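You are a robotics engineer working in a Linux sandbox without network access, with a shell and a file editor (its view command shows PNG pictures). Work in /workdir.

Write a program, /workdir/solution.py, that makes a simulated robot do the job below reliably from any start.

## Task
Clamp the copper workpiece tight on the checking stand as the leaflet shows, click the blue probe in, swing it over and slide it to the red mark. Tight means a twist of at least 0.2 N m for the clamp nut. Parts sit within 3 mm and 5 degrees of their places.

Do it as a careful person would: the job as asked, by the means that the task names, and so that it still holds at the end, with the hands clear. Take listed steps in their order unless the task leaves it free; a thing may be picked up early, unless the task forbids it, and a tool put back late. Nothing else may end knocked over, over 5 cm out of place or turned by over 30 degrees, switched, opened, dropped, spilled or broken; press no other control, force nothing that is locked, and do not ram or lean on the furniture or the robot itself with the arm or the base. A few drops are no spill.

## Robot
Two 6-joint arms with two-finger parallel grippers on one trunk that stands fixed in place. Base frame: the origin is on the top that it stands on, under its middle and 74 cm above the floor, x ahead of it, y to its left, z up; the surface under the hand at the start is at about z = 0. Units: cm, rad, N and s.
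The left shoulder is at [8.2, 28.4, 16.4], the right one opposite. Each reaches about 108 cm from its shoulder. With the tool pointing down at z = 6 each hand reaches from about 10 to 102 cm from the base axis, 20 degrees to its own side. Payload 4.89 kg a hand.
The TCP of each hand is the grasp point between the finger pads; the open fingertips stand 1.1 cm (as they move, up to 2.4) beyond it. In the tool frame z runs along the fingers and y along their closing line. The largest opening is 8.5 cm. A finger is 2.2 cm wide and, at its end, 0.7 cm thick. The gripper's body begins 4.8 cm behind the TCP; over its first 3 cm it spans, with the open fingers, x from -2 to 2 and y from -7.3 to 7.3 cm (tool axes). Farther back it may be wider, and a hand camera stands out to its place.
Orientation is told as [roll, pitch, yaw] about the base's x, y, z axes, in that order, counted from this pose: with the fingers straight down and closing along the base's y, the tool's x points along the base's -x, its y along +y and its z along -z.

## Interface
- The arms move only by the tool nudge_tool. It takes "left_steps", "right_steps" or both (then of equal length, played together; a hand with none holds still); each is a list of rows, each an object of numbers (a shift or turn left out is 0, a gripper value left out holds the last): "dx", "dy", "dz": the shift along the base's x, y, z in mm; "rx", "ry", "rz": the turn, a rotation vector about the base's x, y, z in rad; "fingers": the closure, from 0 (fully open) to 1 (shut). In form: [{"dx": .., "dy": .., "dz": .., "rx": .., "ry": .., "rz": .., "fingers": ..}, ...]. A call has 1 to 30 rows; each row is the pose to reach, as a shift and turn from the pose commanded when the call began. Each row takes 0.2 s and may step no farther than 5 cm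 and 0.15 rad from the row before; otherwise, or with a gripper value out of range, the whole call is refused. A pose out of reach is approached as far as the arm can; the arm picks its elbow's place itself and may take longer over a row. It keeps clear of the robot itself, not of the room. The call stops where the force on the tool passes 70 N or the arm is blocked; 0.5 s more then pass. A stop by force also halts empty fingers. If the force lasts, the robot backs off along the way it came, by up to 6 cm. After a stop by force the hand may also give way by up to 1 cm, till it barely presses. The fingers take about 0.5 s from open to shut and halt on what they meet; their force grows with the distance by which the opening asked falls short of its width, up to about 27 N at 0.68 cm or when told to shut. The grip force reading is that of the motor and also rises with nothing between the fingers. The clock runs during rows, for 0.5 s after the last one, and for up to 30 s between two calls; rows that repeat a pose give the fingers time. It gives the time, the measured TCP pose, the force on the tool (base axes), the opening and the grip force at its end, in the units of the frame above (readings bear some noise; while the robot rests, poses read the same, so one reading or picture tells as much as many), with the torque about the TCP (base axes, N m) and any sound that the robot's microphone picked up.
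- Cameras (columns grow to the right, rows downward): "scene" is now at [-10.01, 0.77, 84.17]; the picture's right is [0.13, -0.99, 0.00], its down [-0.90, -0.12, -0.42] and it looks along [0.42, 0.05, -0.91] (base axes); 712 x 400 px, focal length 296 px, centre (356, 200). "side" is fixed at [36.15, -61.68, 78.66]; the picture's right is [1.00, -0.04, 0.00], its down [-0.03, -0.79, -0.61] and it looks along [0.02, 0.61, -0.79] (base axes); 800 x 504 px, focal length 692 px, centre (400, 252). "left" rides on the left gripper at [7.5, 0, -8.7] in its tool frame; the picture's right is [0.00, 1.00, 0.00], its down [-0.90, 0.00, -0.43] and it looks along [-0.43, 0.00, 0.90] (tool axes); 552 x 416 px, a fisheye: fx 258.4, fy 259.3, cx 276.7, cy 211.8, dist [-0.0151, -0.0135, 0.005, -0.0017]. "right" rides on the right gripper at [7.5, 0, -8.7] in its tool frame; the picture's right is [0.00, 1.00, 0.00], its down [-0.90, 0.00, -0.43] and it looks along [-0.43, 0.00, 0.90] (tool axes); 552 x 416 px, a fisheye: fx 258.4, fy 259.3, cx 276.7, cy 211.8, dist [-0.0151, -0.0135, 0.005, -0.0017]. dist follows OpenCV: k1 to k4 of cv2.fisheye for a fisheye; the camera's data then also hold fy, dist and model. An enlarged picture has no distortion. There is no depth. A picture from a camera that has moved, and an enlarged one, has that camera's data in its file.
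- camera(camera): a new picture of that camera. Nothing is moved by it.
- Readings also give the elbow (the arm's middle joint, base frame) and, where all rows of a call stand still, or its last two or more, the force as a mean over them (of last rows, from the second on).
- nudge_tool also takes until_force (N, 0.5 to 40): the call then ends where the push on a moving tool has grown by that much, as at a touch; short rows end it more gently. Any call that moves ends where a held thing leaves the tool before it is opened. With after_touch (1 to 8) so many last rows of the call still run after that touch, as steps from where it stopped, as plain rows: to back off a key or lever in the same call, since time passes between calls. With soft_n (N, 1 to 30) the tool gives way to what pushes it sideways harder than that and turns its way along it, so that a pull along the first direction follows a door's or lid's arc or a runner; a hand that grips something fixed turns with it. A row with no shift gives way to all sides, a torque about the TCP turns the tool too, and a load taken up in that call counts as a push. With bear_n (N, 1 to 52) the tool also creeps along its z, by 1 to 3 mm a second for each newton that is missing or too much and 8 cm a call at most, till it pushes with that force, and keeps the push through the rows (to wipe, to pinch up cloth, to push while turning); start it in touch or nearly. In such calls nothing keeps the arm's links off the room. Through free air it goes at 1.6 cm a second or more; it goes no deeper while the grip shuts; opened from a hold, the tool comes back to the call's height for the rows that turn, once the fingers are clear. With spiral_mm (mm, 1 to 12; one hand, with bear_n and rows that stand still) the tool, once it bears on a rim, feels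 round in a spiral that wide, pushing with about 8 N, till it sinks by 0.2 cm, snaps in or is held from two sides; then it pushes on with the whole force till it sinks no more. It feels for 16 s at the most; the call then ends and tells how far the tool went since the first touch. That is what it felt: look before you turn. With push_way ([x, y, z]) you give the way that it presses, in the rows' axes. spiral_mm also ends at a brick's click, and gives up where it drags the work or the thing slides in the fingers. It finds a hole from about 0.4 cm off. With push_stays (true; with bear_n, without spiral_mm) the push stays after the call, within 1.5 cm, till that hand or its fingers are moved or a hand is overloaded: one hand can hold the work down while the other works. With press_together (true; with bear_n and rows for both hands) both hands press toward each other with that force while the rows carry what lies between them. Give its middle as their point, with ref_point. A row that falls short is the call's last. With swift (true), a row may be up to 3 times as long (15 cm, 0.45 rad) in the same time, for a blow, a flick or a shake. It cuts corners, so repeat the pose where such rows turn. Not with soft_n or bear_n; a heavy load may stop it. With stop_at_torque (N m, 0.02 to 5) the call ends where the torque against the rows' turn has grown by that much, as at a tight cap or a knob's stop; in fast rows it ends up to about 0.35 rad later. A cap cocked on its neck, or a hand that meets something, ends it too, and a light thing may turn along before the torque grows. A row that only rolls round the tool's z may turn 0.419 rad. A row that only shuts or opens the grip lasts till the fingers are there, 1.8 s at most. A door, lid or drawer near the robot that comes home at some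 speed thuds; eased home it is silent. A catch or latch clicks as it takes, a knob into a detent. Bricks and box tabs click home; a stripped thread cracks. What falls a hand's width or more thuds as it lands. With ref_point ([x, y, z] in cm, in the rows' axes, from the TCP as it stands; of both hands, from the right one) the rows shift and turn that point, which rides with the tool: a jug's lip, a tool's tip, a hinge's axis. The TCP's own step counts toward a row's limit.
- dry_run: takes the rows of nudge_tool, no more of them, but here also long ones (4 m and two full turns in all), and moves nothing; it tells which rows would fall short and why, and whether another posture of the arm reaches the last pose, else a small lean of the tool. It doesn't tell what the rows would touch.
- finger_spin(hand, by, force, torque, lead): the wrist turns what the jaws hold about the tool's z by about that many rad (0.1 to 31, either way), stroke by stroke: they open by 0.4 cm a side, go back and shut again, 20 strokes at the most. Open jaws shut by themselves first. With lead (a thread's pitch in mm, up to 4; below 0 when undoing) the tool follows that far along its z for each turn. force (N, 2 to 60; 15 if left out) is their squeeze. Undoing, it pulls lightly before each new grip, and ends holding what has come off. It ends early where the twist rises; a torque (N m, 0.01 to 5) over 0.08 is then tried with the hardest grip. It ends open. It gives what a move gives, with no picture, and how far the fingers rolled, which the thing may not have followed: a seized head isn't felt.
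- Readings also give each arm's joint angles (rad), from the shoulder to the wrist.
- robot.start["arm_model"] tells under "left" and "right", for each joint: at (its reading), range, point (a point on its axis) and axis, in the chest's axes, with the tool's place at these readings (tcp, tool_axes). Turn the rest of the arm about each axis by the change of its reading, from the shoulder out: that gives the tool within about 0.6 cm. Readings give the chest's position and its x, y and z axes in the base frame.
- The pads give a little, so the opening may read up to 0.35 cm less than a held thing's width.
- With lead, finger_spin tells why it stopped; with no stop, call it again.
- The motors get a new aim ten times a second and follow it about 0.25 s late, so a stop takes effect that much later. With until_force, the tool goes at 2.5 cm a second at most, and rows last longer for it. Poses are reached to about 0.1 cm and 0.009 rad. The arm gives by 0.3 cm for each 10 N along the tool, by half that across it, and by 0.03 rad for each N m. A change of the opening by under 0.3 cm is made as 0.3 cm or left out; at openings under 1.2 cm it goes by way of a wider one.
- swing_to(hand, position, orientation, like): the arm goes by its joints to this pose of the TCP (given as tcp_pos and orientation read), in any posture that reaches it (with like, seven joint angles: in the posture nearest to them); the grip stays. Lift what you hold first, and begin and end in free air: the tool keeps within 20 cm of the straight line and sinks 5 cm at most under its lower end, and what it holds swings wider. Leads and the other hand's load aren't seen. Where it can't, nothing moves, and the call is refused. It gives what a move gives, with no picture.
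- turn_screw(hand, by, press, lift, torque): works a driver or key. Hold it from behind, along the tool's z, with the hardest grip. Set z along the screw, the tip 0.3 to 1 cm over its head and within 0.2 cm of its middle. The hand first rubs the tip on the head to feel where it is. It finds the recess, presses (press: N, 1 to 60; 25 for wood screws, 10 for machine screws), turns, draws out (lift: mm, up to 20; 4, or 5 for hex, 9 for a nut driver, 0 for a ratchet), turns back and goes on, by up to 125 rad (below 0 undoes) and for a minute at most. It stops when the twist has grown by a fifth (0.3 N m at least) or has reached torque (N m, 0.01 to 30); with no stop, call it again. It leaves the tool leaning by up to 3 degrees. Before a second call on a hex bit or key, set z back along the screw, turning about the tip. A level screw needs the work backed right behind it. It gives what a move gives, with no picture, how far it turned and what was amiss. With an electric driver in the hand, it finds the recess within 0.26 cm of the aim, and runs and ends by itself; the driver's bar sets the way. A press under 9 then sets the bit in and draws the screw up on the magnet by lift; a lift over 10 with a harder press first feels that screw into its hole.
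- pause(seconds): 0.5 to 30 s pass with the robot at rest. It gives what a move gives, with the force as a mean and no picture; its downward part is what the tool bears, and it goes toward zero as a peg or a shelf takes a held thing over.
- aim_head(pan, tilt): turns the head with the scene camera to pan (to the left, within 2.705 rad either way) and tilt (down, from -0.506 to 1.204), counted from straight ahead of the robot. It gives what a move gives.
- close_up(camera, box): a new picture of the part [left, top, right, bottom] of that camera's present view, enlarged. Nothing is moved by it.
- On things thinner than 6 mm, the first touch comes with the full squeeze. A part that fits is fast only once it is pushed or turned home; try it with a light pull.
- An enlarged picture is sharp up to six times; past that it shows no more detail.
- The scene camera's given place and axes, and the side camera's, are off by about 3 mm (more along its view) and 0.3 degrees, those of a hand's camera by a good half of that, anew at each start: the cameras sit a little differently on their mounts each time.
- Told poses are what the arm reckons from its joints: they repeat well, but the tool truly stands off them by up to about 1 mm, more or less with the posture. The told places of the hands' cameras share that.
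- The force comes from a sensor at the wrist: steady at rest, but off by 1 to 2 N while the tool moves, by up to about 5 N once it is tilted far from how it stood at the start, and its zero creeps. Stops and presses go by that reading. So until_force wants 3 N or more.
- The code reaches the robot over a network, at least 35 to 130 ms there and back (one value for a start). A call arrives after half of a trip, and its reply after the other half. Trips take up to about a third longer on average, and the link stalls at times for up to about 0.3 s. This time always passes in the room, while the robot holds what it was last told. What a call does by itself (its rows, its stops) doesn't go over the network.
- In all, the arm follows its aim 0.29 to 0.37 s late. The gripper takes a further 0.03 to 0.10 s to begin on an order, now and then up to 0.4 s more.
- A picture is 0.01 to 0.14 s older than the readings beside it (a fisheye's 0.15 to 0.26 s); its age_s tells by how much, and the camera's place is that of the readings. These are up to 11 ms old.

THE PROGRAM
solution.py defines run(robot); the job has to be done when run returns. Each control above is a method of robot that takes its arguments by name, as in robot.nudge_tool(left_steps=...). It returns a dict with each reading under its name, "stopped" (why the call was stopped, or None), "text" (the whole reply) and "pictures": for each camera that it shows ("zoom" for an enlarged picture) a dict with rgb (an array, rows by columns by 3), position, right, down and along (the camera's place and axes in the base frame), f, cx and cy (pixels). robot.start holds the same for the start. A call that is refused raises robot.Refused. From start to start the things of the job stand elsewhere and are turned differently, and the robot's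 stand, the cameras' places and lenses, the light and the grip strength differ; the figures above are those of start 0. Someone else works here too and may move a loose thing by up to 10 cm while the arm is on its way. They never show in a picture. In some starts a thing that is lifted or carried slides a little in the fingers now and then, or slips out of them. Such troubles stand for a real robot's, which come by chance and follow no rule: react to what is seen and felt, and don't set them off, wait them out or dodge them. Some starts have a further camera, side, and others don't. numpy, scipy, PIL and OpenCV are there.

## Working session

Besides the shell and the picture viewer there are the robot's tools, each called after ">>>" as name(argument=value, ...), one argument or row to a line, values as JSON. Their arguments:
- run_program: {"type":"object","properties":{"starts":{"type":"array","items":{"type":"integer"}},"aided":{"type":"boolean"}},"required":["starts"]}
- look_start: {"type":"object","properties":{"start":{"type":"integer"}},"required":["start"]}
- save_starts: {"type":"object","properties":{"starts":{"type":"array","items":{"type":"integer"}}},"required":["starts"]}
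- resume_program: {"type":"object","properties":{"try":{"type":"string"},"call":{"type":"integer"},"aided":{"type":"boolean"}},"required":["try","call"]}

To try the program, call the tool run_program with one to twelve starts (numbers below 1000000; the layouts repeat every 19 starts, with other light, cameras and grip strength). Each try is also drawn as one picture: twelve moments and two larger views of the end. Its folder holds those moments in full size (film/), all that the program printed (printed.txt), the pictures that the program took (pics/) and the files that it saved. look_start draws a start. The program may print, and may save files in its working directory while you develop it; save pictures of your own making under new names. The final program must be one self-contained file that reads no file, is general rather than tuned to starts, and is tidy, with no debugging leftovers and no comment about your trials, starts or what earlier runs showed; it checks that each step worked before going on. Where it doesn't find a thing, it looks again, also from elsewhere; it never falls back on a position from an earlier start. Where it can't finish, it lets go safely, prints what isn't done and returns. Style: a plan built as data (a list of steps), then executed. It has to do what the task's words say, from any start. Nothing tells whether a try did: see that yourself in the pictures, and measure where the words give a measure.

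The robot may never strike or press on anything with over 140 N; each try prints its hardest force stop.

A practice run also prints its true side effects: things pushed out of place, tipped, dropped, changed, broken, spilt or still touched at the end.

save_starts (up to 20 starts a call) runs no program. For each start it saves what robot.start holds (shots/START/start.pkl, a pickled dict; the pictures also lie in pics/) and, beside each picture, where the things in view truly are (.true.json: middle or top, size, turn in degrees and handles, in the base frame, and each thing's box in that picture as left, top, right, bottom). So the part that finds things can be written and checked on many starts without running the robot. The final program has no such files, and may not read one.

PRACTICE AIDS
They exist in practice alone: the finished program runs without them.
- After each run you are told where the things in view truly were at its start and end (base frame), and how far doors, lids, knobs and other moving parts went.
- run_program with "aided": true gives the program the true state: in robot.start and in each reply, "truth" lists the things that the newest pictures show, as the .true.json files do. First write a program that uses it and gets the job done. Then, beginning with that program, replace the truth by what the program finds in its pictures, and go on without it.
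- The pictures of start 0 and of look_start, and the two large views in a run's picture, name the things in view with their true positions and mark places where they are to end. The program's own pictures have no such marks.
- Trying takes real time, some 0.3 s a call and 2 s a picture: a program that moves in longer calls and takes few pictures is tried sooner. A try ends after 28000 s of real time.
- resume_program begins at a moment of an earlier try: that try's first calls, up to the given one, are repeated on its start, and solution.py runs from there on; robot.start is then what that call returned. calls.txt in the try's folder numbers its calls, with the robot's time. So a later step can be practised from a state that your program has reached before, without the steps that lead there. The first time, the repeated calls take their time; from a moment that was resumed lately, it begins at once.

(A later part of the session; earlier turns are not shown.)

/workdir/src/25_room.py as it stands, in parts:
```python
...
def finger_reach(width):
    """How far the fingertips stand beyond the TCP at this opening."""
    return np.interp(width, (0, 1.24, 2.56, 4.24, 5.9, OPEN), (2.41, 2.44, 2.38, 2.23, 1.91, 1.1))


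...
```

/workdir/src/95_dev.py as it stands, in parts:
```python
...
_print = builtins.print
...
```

```bash
cd /workdir; cat src/70_job.py src/90_plan.py src/95_dev.py
```

```text
# ----------------------------------------------------------------- the job

FIRM_TWIST = 0.38       # N m
SWING_SLACK = 0.015     # rad


@dataclass
class Seat:
    """Where a part goes on the stand, and how it goes in."""
    part: Part
    spot: tuple     # its middle once it is in
    entry: float    # how far it goes in after it first meets its counterpart
    push: float     # N
    yaw: float = 0.0

    def on(self, frame):
        """The part's pose in the seat, if the spot is given in this frame."""
        return moved(frame, self.spot) + [0, 0, 0, self.yaw, 0]


class Job(Worker):
    """The steps of the job."""

    twist = 0.0     # the most that the nut has been felt to take
    upset = False   # whether a step has gone wrong and left the hands anyhow

    def get_bearings(self):
        """Find the stand and the leaflet, and gauge each camera on the stand."""
        for hand in self.hands:
            hand.follow([at_height(hand.pose, max(hand.pose[2], 42))])
        for hand in self.hands:
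            hand.follow([pose_of(np.multiply(LOOKOUT, (1, hand.side, 1)))])
        overview, = head_views(self.robot, np.zeros(6), [OVERVIEW])
        views = chain([overview], (hand.look(np.mean(AREA, 0) @ np.eye(2, 3), 40) for hand in self.hands))
        view = next((view for view in views if self.bench.find_fixtures(view)), None)
        if view is None:
            raise Trouble("the checking stand and the leaflet are not to be seen")
        self.bench.swing = self.bench.find_swing_arm(view)[1][3] - self.bench.stand[3]
        for hand in self.hands_for(self.bench.stand):
            self.gauge_hand(hand)

        def sighting(mount):
            overview.correct(mount)
            return [(overview, STAND, self.bench.stand)]

        self.head_mount = fit(sighting, np.zeros(6), [0.3, 0.3, 0.5] + [0.005] * 3, (0.35, 0.2, 0.15))
        overview.correct(self.head_mount)
        self.bench.swing = self.bench.find_swing_arm(view)[1][3] - self.bench.stand[3]
        log("bearings", self.bench.stand, self.bench.leaflet, np.degrees(self.bench.swing))  #DEV

    def gauge_hand(self, hand):
        """Views of the stand from several sides tell its pose and the camera's mount."""
        stand, views = self.bench.stand, []
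        for yaw, z in ((0, 26), (1.5, 17.5), (0, 17.5), (-1.5, 17.5)):
            if self.travel(hand, pose_of(point_on(stand, (-5.5, 0, z)), yaw * hand.side)):
                views.append(hand.look(point_on(stand, (-3.5, 0, PLATE_TOP)), 11))

        def sightings(values):
            for view in views:
                view.correct(values[5:])
            return [(view, STAND, values[:5]) for view in views]

        if len(views) < 3:
            raise Trouble(f"the {hand.name} hand cannot look at the stand")
        values = fit(sightings, [*stand, *hand.mount], [0.5, 0.5, 0, 0.02, 0, 0.2, 0.2, 0.25] + [0.004] * 3,
                     (0.3, 0.2, 0.12, 0.07, 0.04))
        scores = [view.score(outline, pose, 0.04)[0] for view, outline, pose in sightings(values)]
        log("gauge", hand.name, values[:5], values[5:8], 1000 * values[8:], np.array(scores))  #DEV
        if min(scores) < 0.5:
            raise Trouble(f"the {hand.name} camera does not show the stand clearly")
        self.bench.stand = hand.stand = values[:5]
        hand.mount = values[5:]

    def bring(self, part, seat_of, height):
        """Fetch a part and hold it at this height over its seat, with a straight grip.

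        Returns the hand and its pose for the part in the seat.
        """
        for _ in range(6):
            hand = self.pick_up(part)
            if hand.hold.is_straight():
                home = self.carry_over(hand, seat_of(hand), height, self.bench.solids())
                hand.check_grip()
                if home is not None and hand.hold.is_straight():
                    return hand, home
            self.set_down(hand)
        raise Trouble(f"the {part.name} cannot be held straight over its place")

    def insert(self, hand, home, entry, push):
        if not self.lower(hand, home, entry, push):
            raise Trouble(f"the {hand.hold.part.name} does not go in")
        hand.check_grip()

    def sees_in_seat(self, hand, part, seat, proud=0.0):
        """Whether the part is in its seat, or up to that much higher; seen from several sides if need be."""
        outline = part.outline.above(PLATE_TOP - seat[2])
        spread = [0.05, 0.05, 0.3, 0.02 * part.has_heading(seat), 0]
        for pose in hand.pose + np.outer((0, 0.9, -0.9), (0, 0, 0, 1, 0)):
            if np.allclose(pose, hand.pose) or self.travel(hand, pose):
                view = hand.look(seat[:3], max(part.half) + 2)
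                score, seen = best_of(polished(view, outline, shifted(seat, z * UP), spread, 0.1)
                                      for z in {0, proud})
                log("seated", part.name, score, seen - seat)  #DEV
                note("seated", view, part=part.name, hand=hand.pose, pose=seat)  #DEV
                miss = seen[:3] - seat[:3] - np.clip(seen[2] - seat[2], 0, proud) * UP
                if score > part.match and np.linalg.norm(miss) < 0.25:
                    return True
        return False

    def check_seat(self, hand, part, seat):
        if not self.sees_in_seat(hand, part, seat):
            self.lose_track(seat)
            raise Trouble(f"the {part.name} is not in its place")
        self.bench.note_fitted(part, seat)

    def has_fallen_in(self, part, seat, proud=0.0):
        """Whether a part that was lost near its seat turns out to be in it."""
        bench = self.bench
        if bench.lost_at is None or np.linalg.norm(bench.lost_at[:2] - seat[:2]) > 5:
            return False
        over = pose_of(seat[:3] + (part.half[2] + 9) * UP)
        hand = next((hand for hand in self.hands_for(seat) if self.travel(hand, over)), None)
        if hand:
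            hand.open_to(6)
            if self.sees_in_seat(hand, part, seat, proud):
                bench.note_fitted(part, seat)
                bench.lost_at = None
                return True
        return False

    def fit_part(self, seat):
        if self.has_fallen_in(seat.part, seat.on(self.bench.stand)):
            return
        hand, home = self.bring(seat.part, lambda hand: seat.on(hand.stand), seat.entry + 2)
        self.insert(hand, home, seat.entry, seat.push)
        self.let_go(hand)
        self.check_seat(hand, seat.part, seat.on(hand.stand))

    def screw_on(self, seat):
        """Stand the nut on the stud's end, and run it down till it turns no more."""
        if self.has_fallen_in(NUT, seat.on(self.bench.stand), seat.entry):
            return
        hand, start = self.bring(NUT, lambda hand: shifted(seat.on(hand.stand), seat.entry * UP), 2)
        self.insert(hand, start, 0, seat.push)
        hand.hold = None
        for _ in range(5):
            self.twist = hand.spin(12, 15, FIRM_TWIST)
            log("spin", self.twist, hand.pose - start, hand.force)  #DEV
            if self.twist:
                break
            hand.settle(at_height(hand.pose, max(hand.pose[2], start[2] - seat.entry + 0.1)))
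        self.withdraw(hand)
        self.check_seat(hand, NUT, seat.on(hand.stand))

    def tighten(self, needed):
        """Turn the nut on till it resists, then give it hard strokes, and try it with that twist."""
        nut = self.bench.place_of(NUT)
        hand = min(self.hands, key=lambda hand: np.linalg.norm(hand.pose[:3] - nut[:3]))
        grips = with_yaws((nut[:3] + (finger_reach(2.6) - 0.58) * UP)[None], around(1.6, 0.2))
        hand.open_to(3.8)
        index = self.approach(hand, grips, backed(grips, 3), 0, 3.8, self.bench.solids(but=nut))
        if index is None or hand.feel(grips[index]) > 0.3:
            raise Trouble("the fingers do not get round the nut")

        def strokes(depth, angle, torque):
            hand.settle(pose_of(grips[index, :3] - depth * UP, hand.pose[3]))
            return hand.spin(angle, 60, torque)

        for _ in range(5):
            self.twist = self.twist or strokes(0, 12, FIRM_TWIST)
        for _ in range(3):
            if strokes(0.22, 2.5, FIRM_TWIST) >= FIRM_TWIST:
                break
        self.twist = max(self.twist, strokes(0, 1, needed))
        log("tighten", self.twist, hand.pose, hand.force)  #DEV
        self.withdraw(hand)
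        if self.twist < needed:
            raise Trouble(f"the nut has not been felt to take a twist of {needed} N m")
        if not self.sees_in_seat(hand, NUT, nut):
            raise Trouble("the nut is not down on the washer")

    def watch_swing_arm(self, hand):
        """Read the arm's angle with a hand's camera; returns the view and the arm's frame."""
        bench = self.bench
        view = hand.look(point_on(bench.arm_frame(), (-7, 0, SCALE_TOP)), 9)
        score, frame = bench.find_swing_arm(view)
        log("swing arm", score, frame - bench.arm_frame(0), np.degrees(frame[3] - bench.stand[3]))  #DEV
        note("swing", view, hand=hand.pose, frame=frame)  #DEV
        if score < 0.45:
            raise Trouble("the swing arm is not to be seen clearly")
        bench.set_swing(frame[3] - bench.stand[3], bench.travel)
        return view, frame

    def click_in(self, seat):
        bench = self.bench
        if self.has_fallen_in(PROBE, seat.on(bench.slide_frame()), 0.3):
            return
        hand, home = self.bring(PROBE, lambda _: seat.on(bench.slide_frame()), seat.entry + 3)
        view, frame = self.watch_swing_arm(hand)
        score, slide = find_slide(view, frame)
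        log("slide", score, slide - frame)  #DEV
        if score < 0.3:
            raise Trouble("the probe's socket is not to be seen clearly")
        bench.set_swing(bench.swing, np.linalg.norm(slide[:2] - frame[:2]))
        self.insert(hand, hand.hold.hand_pose(seat.on(slide), home[3]), seat.entry, 8)
        free_force = hand.force
        hand.press(seat.push)
        log("click", hand.pose - home, hand.force)  #DEV
        hand.ease(free_force)
        if not self.clicked():
            self.measure_hold(hand)
            miss = carried(hand.pose, hand.hold.local) - seat.on(slide)
            if np.linalg.norm(miss * [1, 1, 1, 0, 8]) > 0.7:
                raise Trouble("the probe has missed its socket")
        bench.follow_socket(carried(hand.pose, hand.hold.local))
        self.let_go(hand)
        self.check_seat(hand, PROBE, seat.on(bench.slide_frame()))

    def press_home(self, push):
        """If the probe's catch has not been heard to take, press on the probe's end."""
        top = shifted(self.bench.place_of(PROBE), (PROBE.half[2] + finger_reach(0)) * UP)
        tops = with_yaws(top[None, :3], around(1.6, 0.4))
        if self.clicked():
            return
        for hand in self.hands_for(top):
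            hand.shut()
            solids = self.bench.solids(but=self.bench.place_of(PROBE))
            index = self.approach(hand, tops, backed(tops, 3), 0, 0, solids)
            if index is not None:
                hand.feel(backed(tops[index], -0.5))
                hand.press(push)
                log("press home", hand.pose - tops[index], hand.force)  #DEV
                self.withdraw(hand, 3)
                break
        if not self.clicked():
            raise Trouble("the probe has not clicked in")

    def clicked(self):
        """Whether the last thing heard from the probe's catch was that it took."""
        return [sound for sound in self.sounds if sound in ("snap", "pop")][-1:] == ["snap"]

    def swing_home(self):
        bench = self.bench

        def at_knob(swing):
            return moved(bench.arm_frame(swing), (*KNOB, KNOB_TOP + 0.8))

        for hand in self.hands_for(at_knob(bench.swing)):
            hand.open_to(2.4)
            over = backed(at_knob(bench.swing), 6)
            if self.travel(hand, over, *(at_knob(swing) for swing in np.linspace(bench.swing, 0, 4))):
                break
        else:
            raise Trouble("no hand can swing the arm")
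        self.watch_swing_arm(hand)
        hand.settle(backed(at_knob(bench.swing), 3))
        hand.wait()
        free_force = hand.force
        if hand.feel(at_knob(bench.swing)) > 0.3:
            raise Trouble("the fingers do not get round the knob")
        arc = [*np.arange(bench.swing, 0.05, -0.035), *np.arange(0.05, -0.1, -0.01)]
        hand.play(np.array([at_knob(swing) for swing in arc]), until_force=7)
        log("swung", hand.pose - at_knob(0), hand.force - free_force, bool(hand.stopped))  #DEV
        hand.ease(free_force)
        bench.set_swing(max(hand.pose[3] - bench.stand[3], 0), bench.travel)
        self.let_go(hand)
        self.watch_swing_arm(hand)
        if abs(bench.swing) > SWING_SLACK:
            raise Trouble("the arm has not swung all the way")

    def way_to_mark(self, hand):
        """How far outward the slide has to go for its pointer to meet the red mark."""
        view, frame = self.watch_swing_arm(hand)
        mark, pointer = (place_on_scale(view, frame, colour) for colour in ("red", "yellow"))
        log("mark", mark, pointer)  #DEV
        if mark is None or pointer is None:
            raise Trouble("the pointer and the red mark are not to be seen")
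        self.bench.set_swing(self.bench.swing, pointer + SOCKET[0])
        return mark - pointer

    def slide_to_mark(self):
        """Push the probe along with the open fingers either side of it."""
        bench, play = self.bench, 0.5

        def at_probe(way=0.0):
            return moved(bench.slide_frame(), (SOCKET[0] - way, SOCKET[1], 12.6)) + [0, 0, 0, QUARTER, 0]

        for hand in self.hands_for(shifted(at_probe(), (0, -20, 0))):
            hand.open_to(2 * (PROBE.half[1] + play))
            if self.travel(hand, backed(at_probe(), STANDOFF), at_probe()):
                break
        else:
            raise Trouble("no hand can reach the probe")
        way, lags = self.way_to_mark(hand), {1: play + 0.06, -1: play + 0.06}
        for _ in range(5):
            if abs(way) < 0.1:
                break
            direction, goal = np.sign(way), at_probe(way)
            hand.settle(backed(at_probe(), 6))
            if hand.feel(at_probe()) > 0.3:
                raise Trouble("the fingers do not get round the probe")
            hand.feel(at_probe(way + direction * lags[direction]), 10, 0.15)
            log("slid", hand.pose - goal, hand.force)  #DEV
            hand.follow([goal, backed(goal, STANDOFF)], 1.0)
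            way = self.way_to_mark(hand)
            lags[direction] += np.clip(0.5 * direction * way, -0.1, 0.1)
        if abs(way) > 0.18:
            raise Trouble("the pointer does not stay at the red mark")

    def clear_hands(self):
        for hand in sorted(self.hands, key=lambda hand: hand.pose[2]):
            self.park(hand, LOOKOUT)

    def recover(self):
        """After a step has gone wrong: empty the hands safely and draw them back."""
        for hand in self.hands:
            hand.wait()
            if hand.hold and hand.width < 0.4:
                hand.hold = None
                self.lose_track(hand.pose)
            if hand.hold:
                self.set_down(hand)
            elif hand.pose[2] < 20:
                hand.follow([shifted(hand.pose, STANDOFF * hand.way_out)], 2.0)
        self.upset = False


# ---------------------------------------------------------------- the plan

PLAN = [
    ("find the checking stand", Job.get_bearings),
    ("put in the first pin", Job.fit_part, Seat(PIN, (*HOLES[0], 2.1), entry=1.4, push=12)),
    ("put in the second pin", Job.fit_part, Seat(PIN, (*HOLES[1], 2.1), entry=1.4, push=12)),
    ("lay the workpiece on the pins", Job.fit_part,
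     Seat(WORKPIECE, (*np.mean(HOLES, 0), 2.8), entry=2.3, push=12, yaw=-QUARTER)),
    ("put the washer on the stud", Job.fit_part, Seat(WASHER, (*STUD, 3.4), entry=1.1, push=5)),
    ("screw the nut on", Job.screw_on, Seat(NUT, (*STUD, 4.35), entry=0.68, push=5)),
    ("tighten the nut", Job.tighten, 0.2),
    ("put the probe in its socket", Job.click_in, Seat(PROBE, (*SOCKET, 9.8), entry=5.0, push=23)),
    ("see that the probe has clicked in", Job.press_home, 28),
    ("swing the probe over", Job.swing_home),
    ("slide the probe to the red mark", Job.slide_to_mark),
    ("see that the probe is still in", Job.press_home, 28),
    ("clear the hands", Job.clear_hands),
]
ATTEMPTS = 8


def attempt(job, title, action, *arguments):
    """Carry out one step, trying again after a mishap; tells whether it is done."""
    for _ in range(ATTEMPTS):
        try:
            if job.upset:
                job.recover()
            action(job, *arguments)
            print(f"Done: {title}.")
            return True
        except (Trouble, job.robot.Refused) as trouble:
            print(f"Setback while trying to {title}: {trouble}.")
            job.upset = True
    return False


def run(robot):
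    job = Job(robot)
    dev_start(job)  #DEV
    for number, step in enumerate(PLAN):
        if not attempt(job, *step):
            attempt(job, *PLAN[-1])
            print("Not done:", "; ".join(title for title, *_ in PLAN[number:-1] or [step]) + ".")
            return
    print("The job is done.")
#DEVFILE
np.set_printoptions(suppress=True, linewidth=200, precision=2)
_J = []
_T = []
_G = []
def dev_start(job):
    import time
    _J[:] = [job, time.time(), 0]
    open("log.txt", "w").close()
    r = job.robot
    class Counting:
        def __getattr__(self, k):
            v = getattr(r, k)
            if not callable(v) or k == "Refused": return v
            def call(**kw):
                _J[2] += 1
                out = v(**kw)
                if "clock" in out: _J[3:] = [out["clock"]]
                if out.get("truth"): _T[:] = out["truth"]
                _G[:] = [out.get("left_grasp_force"), out.get("right_grasp_force")]
                if out.get("stopped") and "as much as was asked" not in str(out["stopped"]) and k != "finger_spin": log("STOP", k, out["stopped"])
                if "heard" in out["text"]: log("HEARD", k, [l for l in out["text"].split("\n") if "heard" in l])
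                return out
            return call
    job.robot = Counting()
    for h in job.hands: h.robot = job.robot
def log(*a):
    if _J:
        with open("log.txt", "a") as f:
            _print("[%d %.0f]" % (_J[2], (_J[3:] or [0])[0]), *(round(float(v), 2) if isinstance(v, (float, np.floating)) else v for v in a), file=f)
import builtins
_print = builtins.print
def print(*a, **k):
    if not _J: return _print(*a, **k)
    log(*a)
    if not _J or not a[0].startswith("Done"): _print(*(str(v)[:150] if _J else v for v in a))
def truth(part):
    return [(t["centre"], t["yaw"], t["tilt"]) for t in _T if part.name in t["name"] and "leaflet" not in t["name"] and "slide" not in t["name"]]
_N = []
def note(kind, view, **data):
    import pickle
    if not _J: return
    pic = dict(view.picture); pic["rgb"] = cv2.imencode(".png", np.asarray(pic["rgb"], np.uint8))[1]
    _N.append(dict(kind=kind, call=_J[2], picture=pic, mount=view.mount, stand=_J[0].bench.stand, truth=list(_T), **data))
    pickle.dump(_N, open("notes.pkl", "wb"))
```

```bash
cd /workdir; ls runs | tail -15; cat runs/045_start200/log.txt | cut -c1-230 | sed -n '/tighten/,$p' | head -60
```

```text
044_start62
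044_start64
044_start65
045_start200
045_start201
045_start202
045_start203
045_start204
045_start205
045_start206
045_start207
045_start208
045_start209
045_start210
045_start211
[271 636] tighten 0.33 [33.01 -3.86  6.23 -2.47 -0.  ] [ 0.2 -0.4  0.3]
[274 638] seated nut 0.85 [ 0.06 -0.04  0.01  0.    0.  ]
[274 638] Done: tighten the nut.
[281 652] approach right [ 27.01 -23.    11.89   0.     0.  ] room 5.26 cost 0.01 try 0
[283 653] examine probe 1.01 [ 27.1  -22.95   6.6    0.     0.  ] [0.09 0.05 0.   0.   0.  ] [([27.0, -23.0, 6.6], -90.0, 0)]
[291 668] gripped [ 27.11 -23.01  11.93   0.    -0.  ] [ 0.01 -0.06  0.04  0.   -0.  ] 2.28 [-1.   0.1  1.5] [0.1, 30.8]
[294 671] hold probe [-0.01  0.   -5.33  0.    0.  ] sunk 0.66 [-0.02  0.09  0.02  0.   -0.  ] askew 0.65 [-0.02  0.09  0.03  0.   -0.  ] False
[297 678] approach right [ 39.6  -16.49  15.11  -0.01   0.  ] room 3.99 cost 0.01 try 0
[299 679] hold probe [-0.03  0.   -5.31  0.   -0.  ] sunk 0.65 [-0.03  0.1   0.04  0.   -0.  ] askew 0.64 [-0.07  0.09  0.12  0.   -0.  ] False
[301 683] swing arm 0.9 [ 0.09 -0.08  0.    1.4   0.  ] 79.96
[301 683] slide 0.66 [0.02 0.01 0.   0.   0.  ]
[308 696] touch [ 0.04 -0.01  2.38 -0.01  0.  ] [ 0.6 -0.1  1.1] True
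[310 711] STOP nudge_tool stopped in row 8 (right hand): it sank and bears again, or is held from two sides; the commanded pose is now the measured one
[310 711] HEARD nudge_tool ['heard: snap']
[310 711] spiral [ 0.01 -0.65  2.66  0.01  0.  ] [-3.3 -1.5  2.3] stopped in row 8 (right hand): it sank and bears again, or is held from two sides; the commanded pose is now the measured one
[312 720] spiral [-0.89 -0.24  2.65  0.   -0.01] [ 2.  -2.6  8.7] None
[313 723] press [-0.95 -0.21  2.65  0.01 -0.01] [ 2.4 -2.   6.4] False
[314 724] Setback while trying to put the probe in its socket: the probe does not go in.
[319 728] STOP nudge_tool stopped in row 7 (right hand): the held thing left the tool; the commanded pose is now the measured one
[319 728] HEARD nudge_tool ['heard: pop']
[319 728] Setback while trying to put the probe in its socket: the right hand was stopped on its way: stopped in row 7 (right hand): the held thing left the tool; the commanded pose is now the measured one.
[335 740] survey probe []
[341 751] approach right [ 36.78 -20.63  22.     0.     0.  ] room 10.42 cost 0.01 try 0
[343 752] look round [ 31.53 -20.63   0.  ] []
[351 760] look round [ 31.53 -20.63   0.  ] []
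[355 765] approach right [ 36.78 -36.63  22.     0.     0.  ] room 11.15 cost 0.01 try 0
[357 766] look round [ 31.53 -36.63   0.  ] []
[361 770] approach right [ 20.78 -20.63  22.     0.     0.  ] room 16.77 cost 0.02 try 0
[363 771] look round [ 15.53 -20.63   0.  ] []
[367 776] approach right [36.78 -4.63 22.    0.    0.  ] room 11.96 cost 0.04 try 0
[369 777] look round [31.53 -4.63  0.  ] []
[373 781] approach right [ 52.78 -20.63  22.     0.     0.  ] room 5.56 cost 0.0 try 0
[375 782] look round [ 47.53 -20.63   0.  ] []
[379 786] approach right [ 52.78 -36.63  22.     0.     0.  ] room 5.38 cost 0.0 try 0
[381 787] look round [ 47.53 -36.63   0.  ] []
[385 793] approach right [20.78 -4.63 22.    0.    0.  ] room 9.25 cost 0.07 try 0
[387 794] look round [15.53 -4.63  0.  ] []
[391 799] approach right [52.78 -4.63 22.    0.    0.  ] room 5.98 cost 0.02 try 0
[393 800] look round [47.53 -4.63  0.  ] []
[399 811] approach left [36.78 11.37 22.    0.    0.  ] room 18.68 cost 0.02 try 0
[401 812] look round [31.53 11.37  0.  ] []
[404 817] no approach right [ 59.66 -24.18  22.    -2.4    0.  ] tries 0 room -2.79
[405 818] no approach left [ 59.66 -24.18  22.    -2.4    0.  ] tries 0 room -2.79
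[409 824] approach left [52.78 11.37 22.    0.    0.  ] room 7.14 cost 0.01 try 0
[411 825] look round [47.53 11.37  0.  ] []
[415 830] approach left [20.78 11.37 22.    0.    0.  ] room 12.01 cost 0.05 try 0
[417 831] look round [15.53 11.37  0.  ] []
[424 845] approach right [ 59.66 -40.18  22.    -2.4    0.  ] room 0.5 cost 1.73 try 0
[426 846] look round [ 63.53 -36.63   0.  ] []
[427 847] no approach right [59.66 -8.18 22.   -2.4   0.  ] tries 0 room -2.06
[431 856] no approach left [59.66 -8.18 22.   -2.4   0.  ] tries 0 room -2.06
[436 864] approach left [61.16 13.54 22.    2.4   0.3 ] room 1.38 cost 1.69 try 0
[438 865] look round [63.53 11.37  0.  ] []
[443 873] approach left [36.78 27.37 22.    0.    0.  ] room 20.94 cost 0.1 try 0
[445 874] look round [31.53 27.37  0.  ] []
[449 878] approach left [52.78 27.37 22.    0.    0.  ] room 9.28 cost 0.0 try 0
[451 879] look round [47.53 27.37  0.  ] []
[455 884] approach left [20.78 27.37 22.    0.    0.  ] room 16.82 cost 0.0 try 0
[457 885] look round [15.53 27.37  0.  ] []
[462 895] approach left [61.16 25.2  22.   -2.4   0.3 ] room 1.38 cost 1.52 try 0
```

```bash
cd /workdir; cat runs/045_start202/log.txt | cut -c1-230 | head -80
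```

```text
[26 37] gauge right [41.24 -4.92  0.   -0.    0.  ] [0.07 0.02 0.1 ] [ 1.86 -1.37 -0.82] [0.77 0.79 0.87 0.88]
[46 67] gauge left [41.18 -4.96  0.   -0.    0.  ] [-0.04  0.03 -0.22] [ 5.11 -1.34 -0.91] [0.91 0.89 0.93 0.83]
[46 67] bearings [41.18 -4.96  0.   -0.    0.  ] [48.85 -1.04  0.    0.06  0.  ] 79.8
[46 67] Done: find the checking stand.
[61 80] survey workpiece [(0.76, [25.5, -3.0, 0.8, -1.5, 0.0])] probe [(0.87, [27.0, -23.0, 6.6, 0.0, 0.0])] nut [(0.86, [17.9, 17.3, 0.8, 0.0, 0.0])] washer [(0.92, [44.4, 10.4, 2.1, 0.0, 0.0])] pin [(0.59, [36.9, 9.5, 1.5, 0.0, 
[67 120] approach left [36.87  9.51  4.28  0.    0.  ] room 2.15 cost 0.03 try 0
[69 121] examine pin 0.71 [36.88  9.59  1.5   0.    0.  ] [0.01 0.08 0.   0.   0.  ] [([30.4, 18.8, 1.5], -64.0, 0), ([36.9, 9.6, 1.5], 30.0, 0)]
[77 136] gripped [36.89  9.59  4.31 -0.   -0.01] [ 0.01  0.    0.03 -0.   -0.01] 0.99 [0.3 0.4 0.8] [42.8, 0.1]
[80 139] hold pin [-0.02 -0.   -2.81  0.    0.01] sunk 0.79 [ 0.03  0.04 -0.03  0.    0.  ] askew 0.76 [ 0.1   0.04 -0.14  0.    0.01] False
[83 146] approach left [ 32.89 -10.26   4.94  -0.    -0.01] room 0.79 cost 0.58 try 0
[85 147] hold pin [ 0.01  0.   -2.84  0.    0.01] sunk 0.8 [ 0.    0.01 -0.04  0.    0.  ] askew 0.77 [ 0.04  0.01 -0.11  0.    0.01] False
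[91 158] touch [ 0.06 -0.01  1.02  0.   -0.  ] [ 0.7  0.5 -0.7] True
[92 160] press [ 0.07 -0.04 -0.1   0.   -0.  ] [ 1.3  2.8 12.3] False
[99 167] seated pin 0.62 [ 0.04  0.02 -0.06  0.    0.  ]
[99 167] Done: put in the first pin.
[102 171] approach left [30.36 18.68  4.28  0.8   0.  ] room 1.04 cost 0.45 try 0
[104 172] examine pin 1.01 [30.33 18.79  1.5   0.    0.  ] [-0.03  0.1   0.    0.    0.  ] [([30.4, 18.8, 1.5], -64.0, 0), ([33.0, -10.3, 2.1], 30.0, 0)]
[112 188] gripped [30.35 18.77  4.25  0.8   0.01] [ 0.02 -0.02 -0.03 -0.    0.01] 0.99 [ 0.3 -0.3  0.8] [43.1, 0.0]
[115 191] hold pin [ 0.01  0.   -2.75  0.   -0.01] sunk 0.78 [ 0.01  0.02 -0.02  0.    0.  ] askew 0.75 [ 0.05  0.02 -0.07  0.    0.01] False
[119 201] approach left [32.92 -0.64  4.87 -1.2   0.  ] room 0.72 cost 0.74 try 0
[121 202] hold pin [ 0.03  0.   -2.77  0.   -0.  ] sunk 0.61 [ 0.02  0.04 -0.05  0.    0.  ] askew 0.53 [ 0.14  0.05 -0.26  0.    0.02] False
[127 214] touch [ 0.03 -0.05  0.38 -0.    0.  ] [ 0.5 -1.1 -0.5] True
[128 216] press [ 0.03 -0.05 -0.06 -0.   -0.  ] [-0.3 -0.1 12.1] False
[135 223] seated pin 0.81 [ 0.05 -0.03 -0.08  0.    0.  ]
[135 223] Done: put in the second pin.
[143 237] approach right [25.47 -3.05  2.5   1.65  0.  ] room 0.27 cost 2.16 try 0
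[145 238] examine workpiece 1.11 [25.52 -3.02  0.8  -1.5   0.  ] [ 0.05  0.02  0.   -0.01  0.  ] [([25.5, -3.1, 0.8], -86.0, 0)]
[151 254] gripped [25.52 -2.97  3.38  1.65  0.  ] [0.   0.05 0.88 0.01 0.  ] 5.8 [ 0.7  0.8 -0.2] [0.1, 0.1]
[153 256] Setback while trying to lay the workpiece on the pins: the fingers did not get round the workpiece.
[171 272] survey workpiece [(0.77, [25.5, -3.1, 0.8, -1.5, 0.0])] probe [(0.86, [27.0, -23.0, 6.6, 0.0, 0.0])] nut [(0.84, [17.9, 17.3, 0.8, 0.0, 0.0])] washer [(0.91, [44.4, 10.4, 2.1, 0.0, 0.0])]
[177 289] approach right [30.77 -3.02 22.    0.    0.  ] room 14.89 cost 0.05 try 0
[179 290] look round [25.52 -3.02  0.  ] [(0.86, [25.5, -3.0, 0.8, -1.5, 0.0])]
[186 310] approach left [25.48 -3.    2.5  -1.5   0.  ] room 0.25 cost 8.15 try 0
[188 311] examine workpiece 0.78 [25.48 -3.07  0.8  -1.49  0.  ] [-0.   -0.07  0.    0.01  0.  ] [([25.5, -3.1, 0.8], -86.0, 0)]
[194 327] gripped [25.47 -3.02  3.3  -1.49 -0.  ] [-0.01  0.05  0.8  -0.   -0.  ] 5.84 [ 0.3 -0.5  1. ] [0.5, 0.0]
[196 330] Setback while trying to lay the workpiece on the pins: the fingers did not get round the workpiece.
[214 345] survey workpiece [(0.77, [25.4, -3.0, 0.8, -1.5, 0.0])] probe [(0.87, [27.0, -23.0, 6.6, 0.0, 0.0])] nut [(0.86, [17.9, 17.3, 0.8, 0.0, 0.0])] washer [(0.92, [44.4, 10.4, 2.1, 0.0, 0.0])]
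[220 362] approach right [30.73 -3.07 22.    0.    0.  ] room 14.91 cost 0.05 try 0
[222 363] look round [25.48 -3.07  0.  ] [(0.85, [25.5, -3.0, 0.8, -1.5, 0.0])]
[229 381] approach left [25.49 -3.    2.5  -1.5   0.  ] room 0.25 cost 14.16 try 0
[231 382] examine workpiece 0.79 [25.47 -3.05  0.8  -1.49  0.  ] [-0.02 -0.05  0.    0.01  0.  ] [([25.5, -3.1, 0.8], -86.0, 0)]
[237 398] gripped [25.42 -3.14  3.28 -1.49 -0.  ] [-0.05 -0.09  0.78  0.   -0.  ] 5.84 [ 0.3 -0.3  1.3] [0.3, 0.1]
[239 401] Setback while trying to lay the workpiece on the pins: the fingers did not get round the workpiece.
[257 416] survey workpiece [(0.77, [25.5, -3.0, 0.8, -1.5, 0.0])] probe [(0.87, [27.0, -23.0, 6.6, 0.0, 0.0])] nut [(0.87, [17.9, 17.3, 0.8, 0.0, 0.0])] washer [(0.92, [44.4, 10.4, 2.1, 0.0, 0.0])]
[263 434] approach right [30.72 -3.05 22.    0.    0.  ] room 14.92 cost 0.05 try 0
[265 435] look round [25.47 -3.05  0.  ] [(0.86, [25.5, -3.0, 0.8, -1.5, 0.0])]
[272 453] approach left [25.5  -2.98  2.5  -1.5   0.  ] room 0.23 cost 20.2 try 0
[274 454] examine workpiece 0.78 [25.48 -3.04  0.8  -1.49  0.  ] [-0.03 -0.07  0.    0.01  0.  ] [([25.5, -3.1, 0.8], -86.0, 0)]
[280 470] gripped [25.46 -3.03  3.32 -1.49  0.  ] [-0.02  0.01  0.82  0.    0.  ] 5.84 [-0.4 -0.1  1.3] [0.1, 0.2]
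[282 473] Setback while trying to lay the workpiece on the pins: the fingers did not get round the workpiece.
[300 488] survey workpiece [(0.77, [25.5, -3.0, 0.8, -1.5, 0.0])] probe [(0.87, [27.0, -23.0, 6.6, 0.0, 0.0])] nut [(0.84, [17.9, 17.3, 0.8, 0.0, 0.0])] washer [(0.91, [44.5, 10.4, 2.1, 0.0, 0.0])]
[306 504] approach right [30.73 -3.04 22.    0.    0.  ] room 14.91 cost 0.05 try 0
[308 505] look round [25.48 -3.04  0.  ] [(0.84, [25.5, -3.0, 0.8, -1.5, 0.0])]
[312 516] approach right [25.48 -3.    2.5   1.64  0.  ] room 0.25 cost 26.2 try 0
[314 517] examine workpiece 1.11 [25.53 -3.    0.8  -1.5   0.  ] [0.05 0.   0.   0.   0.  ] [([25.5, -3.1, 0.8], -86.0, 0)]
[320 532] gripped [25.45 -3.07  3.39  1.65 -0.01] [-0.08 -0.07  0.89  0.   -0.01] 5.8 [ 0.2  0.2 -0.1] [0.0, 0.0]
[322 534] Setback while trying to lay the workpiece on the pins: the fingers did not get round the workpiece.
[340 550] survey workpiece [(0.76, [25.5, -3.0, 0.8, -1.5, 0.0])] probe [(0.87, [27.0, -23.0, 6.6, 0.0, 0.0])] nut [(0.87, [17.9, 17.3, 0.8, 0.0, 0.0])] washer [(0.91, [44.4, 10.4, 2.1, 0.0, 0.0])]
[346 566] approach left [30.78 -3.   22.    0.    0.  ] room 14.88 cost 0.07 try 0
[348 567] look round [25.53 -3.    0.  ] [(0.87, [25.4, -3.1, 0.8, -1.5, 0.0])]
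[356 586] approach right [25.43 -3.07  2.5   1.65  0.  ] room 0.31 cost 32.06 try 0
[358 587] examine workpiece 1.1 [25.51 -3.03  0.8  -1.5   0.  ] [ 0.09  0.04  0.   -0.    0.  ] [([25.5, -3.1, 0.8], -86.0, 0)]
[364 602] gripped [25.5  -3.05  3.39  1.65 -0.  ] [-0.01 -0.02  0.89  0.01 -0.  ] 5.8 [ 0.7 -0.1  0.8] [0.1, 0.2]
[366 605] Setback while trying to lay the workpiece on the pins: the fingers did not get round the workpiece.
[384 620] survey workpiece [(0.77, [25.4, -3.1, 0.8, -1.5, 0.0])] probe [(0.87, [27.0, -23.0, 6.6, 0.0, 0.0])] nut [(0.86, [17.9, 17.3, 0.8, 0.0, 0.0])] washer [(0.91, [44.4, 10.4, 2.1, 0.0, 0.0])]
[390 637] approach right [30.76 -3.03 22.    0.    0.  ] room 14.89 cost 0.05 try 0
[392 638] look round [25.51 -3.03  0.  ] [(0.84, [25.5, -3.0, 0.8, -1.5, 0.0])]
[399 656] approach left [25.48 -3.    2.5  -1.5   0.  ] room 0.25 cost 38.15 try 0
[401 657] examine workpiece 0.78 [25.46 -3.04  0.8  -1.49  0.  ] [-0.02 -0.04  0.    0.01  0.  ] [([25.5, -3.1, 0.8], -86.0, 0)]
[407 672] gripped [25.41 -3.01  3.3  -1.49  0.  ] [-0.05  0.03  0.8  -0.    0.  ] 5.84 [-0.3  0.   1.4] [0.1, 0.0]
[409 675] Setback while trying to lay the workpiece on the pins: the fingers did not get round the workpiece.
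[427 691] survey workpiece [(0.77, [25.5, -3.0, 0.8, -1.5, 0.0])] probe [(0.87, [27.0, -23.0, 6.6, 0.0, 0.0])] nut [(0.85, [17.9, 17.3, 0.8, 0.0, 0.0])] washer [(0.92, [44.4, 10.4, 2.1, 0.0, 0.0])]
[433 706] approach right [30.71 -3.04 22.    0.    0.  ] room 14.92 cost 0.05 try 0
[435 707] look round [25.46 -3.04  0.  ] [(0.82, [25.4, -3.0, 0.8, -1.5, 0.0])]
[442 724] approach left [25.45 -2.96  2.5  -1.5   0.  ] room 0.29 cost 44.07 try 0
[444 725] examine workpiece 0.75 [25.49 -3.04  0.8  -1.49  0.  ] [ 0.04 -0.08  0.    0.    0.  ] [([25.5, -3.1, 0.8], -86.0, 0)]
[450 742] gripped [25.5  -3.04  3.32 -1.5  -0.  ] [ 0.01  0.    0.82 -0.01 -0.  ] 5.84 [0.2 0.2 1.3] [0.0, 0.0]
[452 744] Setback while trying to lay the workpiece on the pins: the fingers did not get round the workpiece.
[460 757] Done: clear the hands.
[460 757] Not done: lay the workpiece on the pins; put the washer on the stud; screw the nut on; tighten the nut; put the probe in its socket; see that the probe has clicked in; swing the probe over; slide the probe to the red mar
```

```bash
cd /workdir; cat tmp/exp.sh tmp/build.sh; sed -n 140,152p runs/045_start202/calls.txt | cut -c1-220; sed -n 300,320p runs/045_start200/calls.txt | cut -c1-220; cat tmp/ed.py
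```

```text
# usage: sh tmp/exp.sh file.py  -> solution.py = dev build + experiment overriding run()
cd /workdir; cat src/*.py "$1" > solution.py; python3 -c "import solution"
cd /workdir
if [ "$1" = final ]; then cat $(grep -L DEVFILE src/*.py) | grep -v '#DEV' > solution.py; else cat src/*.py > solution.py; fi
python3 -c "import solution"
140 230.9 s dry_run
141 230.9 s dry_run
142 235.7 s nudge_tool
143 237.3 s nudge_tool
144 238.3 s pause
145 238.4 s close_up
146 244.6 s nudge_tool
147 245.5 s nudge_tool
148 246.5 s nudge_tool
149 247.4 s nudge_tool
150 252.2 s nudge_tool
151 253.5 s nudge_tool
152 254.6 s nudge_tool
300 683.2 s pause
301 683.3 s close_up
302 685.4 s nudge_tool
303 686.4 s nudge_tool
304 687.4 s nudge_tool
305 688.4 s nudge_tool
306 689.5 s pause
307 694.3 s nudge_tool
308 696.1 s nudge_tool
309 698.5 s nudge_tool
310 710.9 s nudge_tool
311 713.3 s nudge_tool
312 720.5 s nudge_tool
313 722.9 s nudge_tool
314 723.9 s nudge_tool
315 725.0 s pause
316 726.0 s pause
317 726.2 s dry_run
318 726.3 s dry_run
319 728.4 s nudge_tool
320 729.5 s pause
def sub(f, old, new):
    f='/workdir/src/'+f
    s=open(f).read(); assert s.count(old)==1, (f, old, s.count(old)); open(f,'w').write(s.replace(old,new))
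def between(f, start, end, new):
    f='/workdir/src/'+f
    s=open(f).read(); assert s.count(start)==1,(f,start,s.count(start)); a=s.index(start); b=s.index(end,a+1) if end else len(s)
    open(f,'w').write(s[:a]+new+s[b:])
```

```bash
cd /workdir; cat > tmp/x_profile.py <<'E'

def run(robot):
    r = robot.pause(seconds=0.5)
    def pos(r): return np.array(r["right_tcp_pos"])
    def go(p, n=3, **kw):
        nonlocal r
        d = (np.array(p) - pos(r)) * 10
        r = robot.nudge_tool(right_steps=[dict(dx=d[0]*k/n, dy=d[1]*k/n, dz=d[2]*k/n) for k in range(1, n+1)], **kw)
    r = robot.nudge_tool(right_steps=[dict(rz=-0.079)])
    go((25.5, -12.0, 9.5), 5)
    _print(r["right_orientation"], r["right_grip_width"])
    for x in (25.95, 25.8, 25.65, 25.5, 25.35, 25.2, 25.05, 24.9, 24.6):
        go((x, -12.0, 4.8), 4); go((x, -12.0, 4.8), 1)
        go((x, -12.0, 2.1), 27, until_force=3)
        p = pos(r)
        _print("gap from pad face %.2f" % (29.54 - p[0] - r["right_grip_width"] / 2), "height over tip %.2f" % (2.0 - (p[2] - finger_reach(r["right_grip_width"]))), p, r["right_contact_force"], bool(r["stopped"]))
        go((x, -12.0, 4.8), 3)
    go((25.5, -12, 12), 4)
E
sh tmp/exp.sh tmp/x_profile.py
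```

```text
(no output)
```

>>> resume_program(
  try="045_start202",
  call=145,
  aided=true,
)

```text
start 202: the program ran to its end; ended at 322 s after 40 calls; force stops 0; side effects: none; picture: runs/046_start202/film.png
truly, at the start (base frame, cm): locating pin middle [30.4, 18.8, 1.5], turned -64.0 degrees; locating pin middle [36.9, 9.6, 1.5], turned 30.0 degrees; copper test workpiece middle [25.5, -3.1, 0.8], turned -86.0 degrees; clamp washer middle [44.5, 10.5, 2.1], turned -90.0 degrees; clamp nut middle [17.8, 17.4, 0.8], turned -172.0 degrees; gauging probe middle [27.0, -23.0, 6.6], turned -90.0 degrees; probe leaflet middle [58.6, -1.0, 13.3], turned -86.0 degrees; swing arm middle [42.3, -15.3, 8.0], turned to 80.0 degrees (shut 0.0, open 80.0); probe slide middle [40.9, -16.8, 7.9], slid to 0.0 (shut 0.0, open 4.2); notebook middle [60.0, 35.0, 0.7], turned -84.0 degrees
truly, at the end (base frame, cm): locating pin middle [33.0, -0.7, 2.1], turned -177.0 degrees; locating pin middle [33.0, -10.3, 2.1], turned 30.0 degrees; copper test workpiece middle [25.5, -3.1, 0.8], turned -86.0 degrees; clamp washer middle [44.5, 10.5, 2.1], turned -90.0 degrees; clamp nut middle [17.8, 17.4, 0.8], turned -172.0 degrees; gauging probe middle [27.0, -23.0, 6.6], turned -90.0 degrees; probe slide middle [40.9, -16.8, 7.9], slid to 0.0 (shut 0.0, open 4.2); swing arm middle [42.3, -15.3, 8.0], turned to 80.0 degrees (shut 0.0, open 80.0); probe leaflet middle [58.6, -1.0, 13.3], turned -86.0 degrees; scrap tray middle [36.0, -45.8, 1.5], turned -90.0 degrees; notebook middle [60.0, 35.0, 0.7], turned -84.0 degrees
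truly, parts that move: swing arm turns from 0 (shut) to 80 (open) degrees: 80 at the start, 80 to 80 on the way, 80 at the end; probe slide slides from 0 (shut) to 42 (open) mm: 0 at the start, 0 to 0 on the way, 0 at the end
[0.0, -0.001, 1.574] 5.8
gap from pad face 0.69 height over tip 0.10 [ 25.95 -11.96   3.83] [0.6, 0.7, 0.8] True
gap from pad face 0.81 height over tip 0.53 [ 25.83 -12.     3.4 ] [0.1, 0.4, 0.2] True
gap from pad face 0.98 height over tip 0.54 [ 25.66 -12.     3.39] [-0.2, -0.1, 0.6] True
gap from pad face 1.17 height over tip 0.56 [ 25.47 -12.04   3.37] [-0.3, -0.2, 2.8] True
gap from pad face 1.28 height over tip 0.84 [ 25.36 -12.04   3.09] [-1.1, 0.3, 0.5] True
gap from pad face 1.46 height over tip 1.89 [ 25.18 -12.06   2.04] [-0.1, -0.3, 0.4] False
gap from pad face 1.65 height over tip 1.83 [ 24.99 -11.98   2.1 ] [-0.2, 0.6, 0.6] False
gap from pad face 1.71 height over tip 1.86 [ 24.93 -11.99   2.07] [-0.2, 0.6, -0.2] False
gap from pad face 2.02 height over tip 1.84 [ 24.62 -11.97   2.09] [0.0, 0.9, -0.4] False
```

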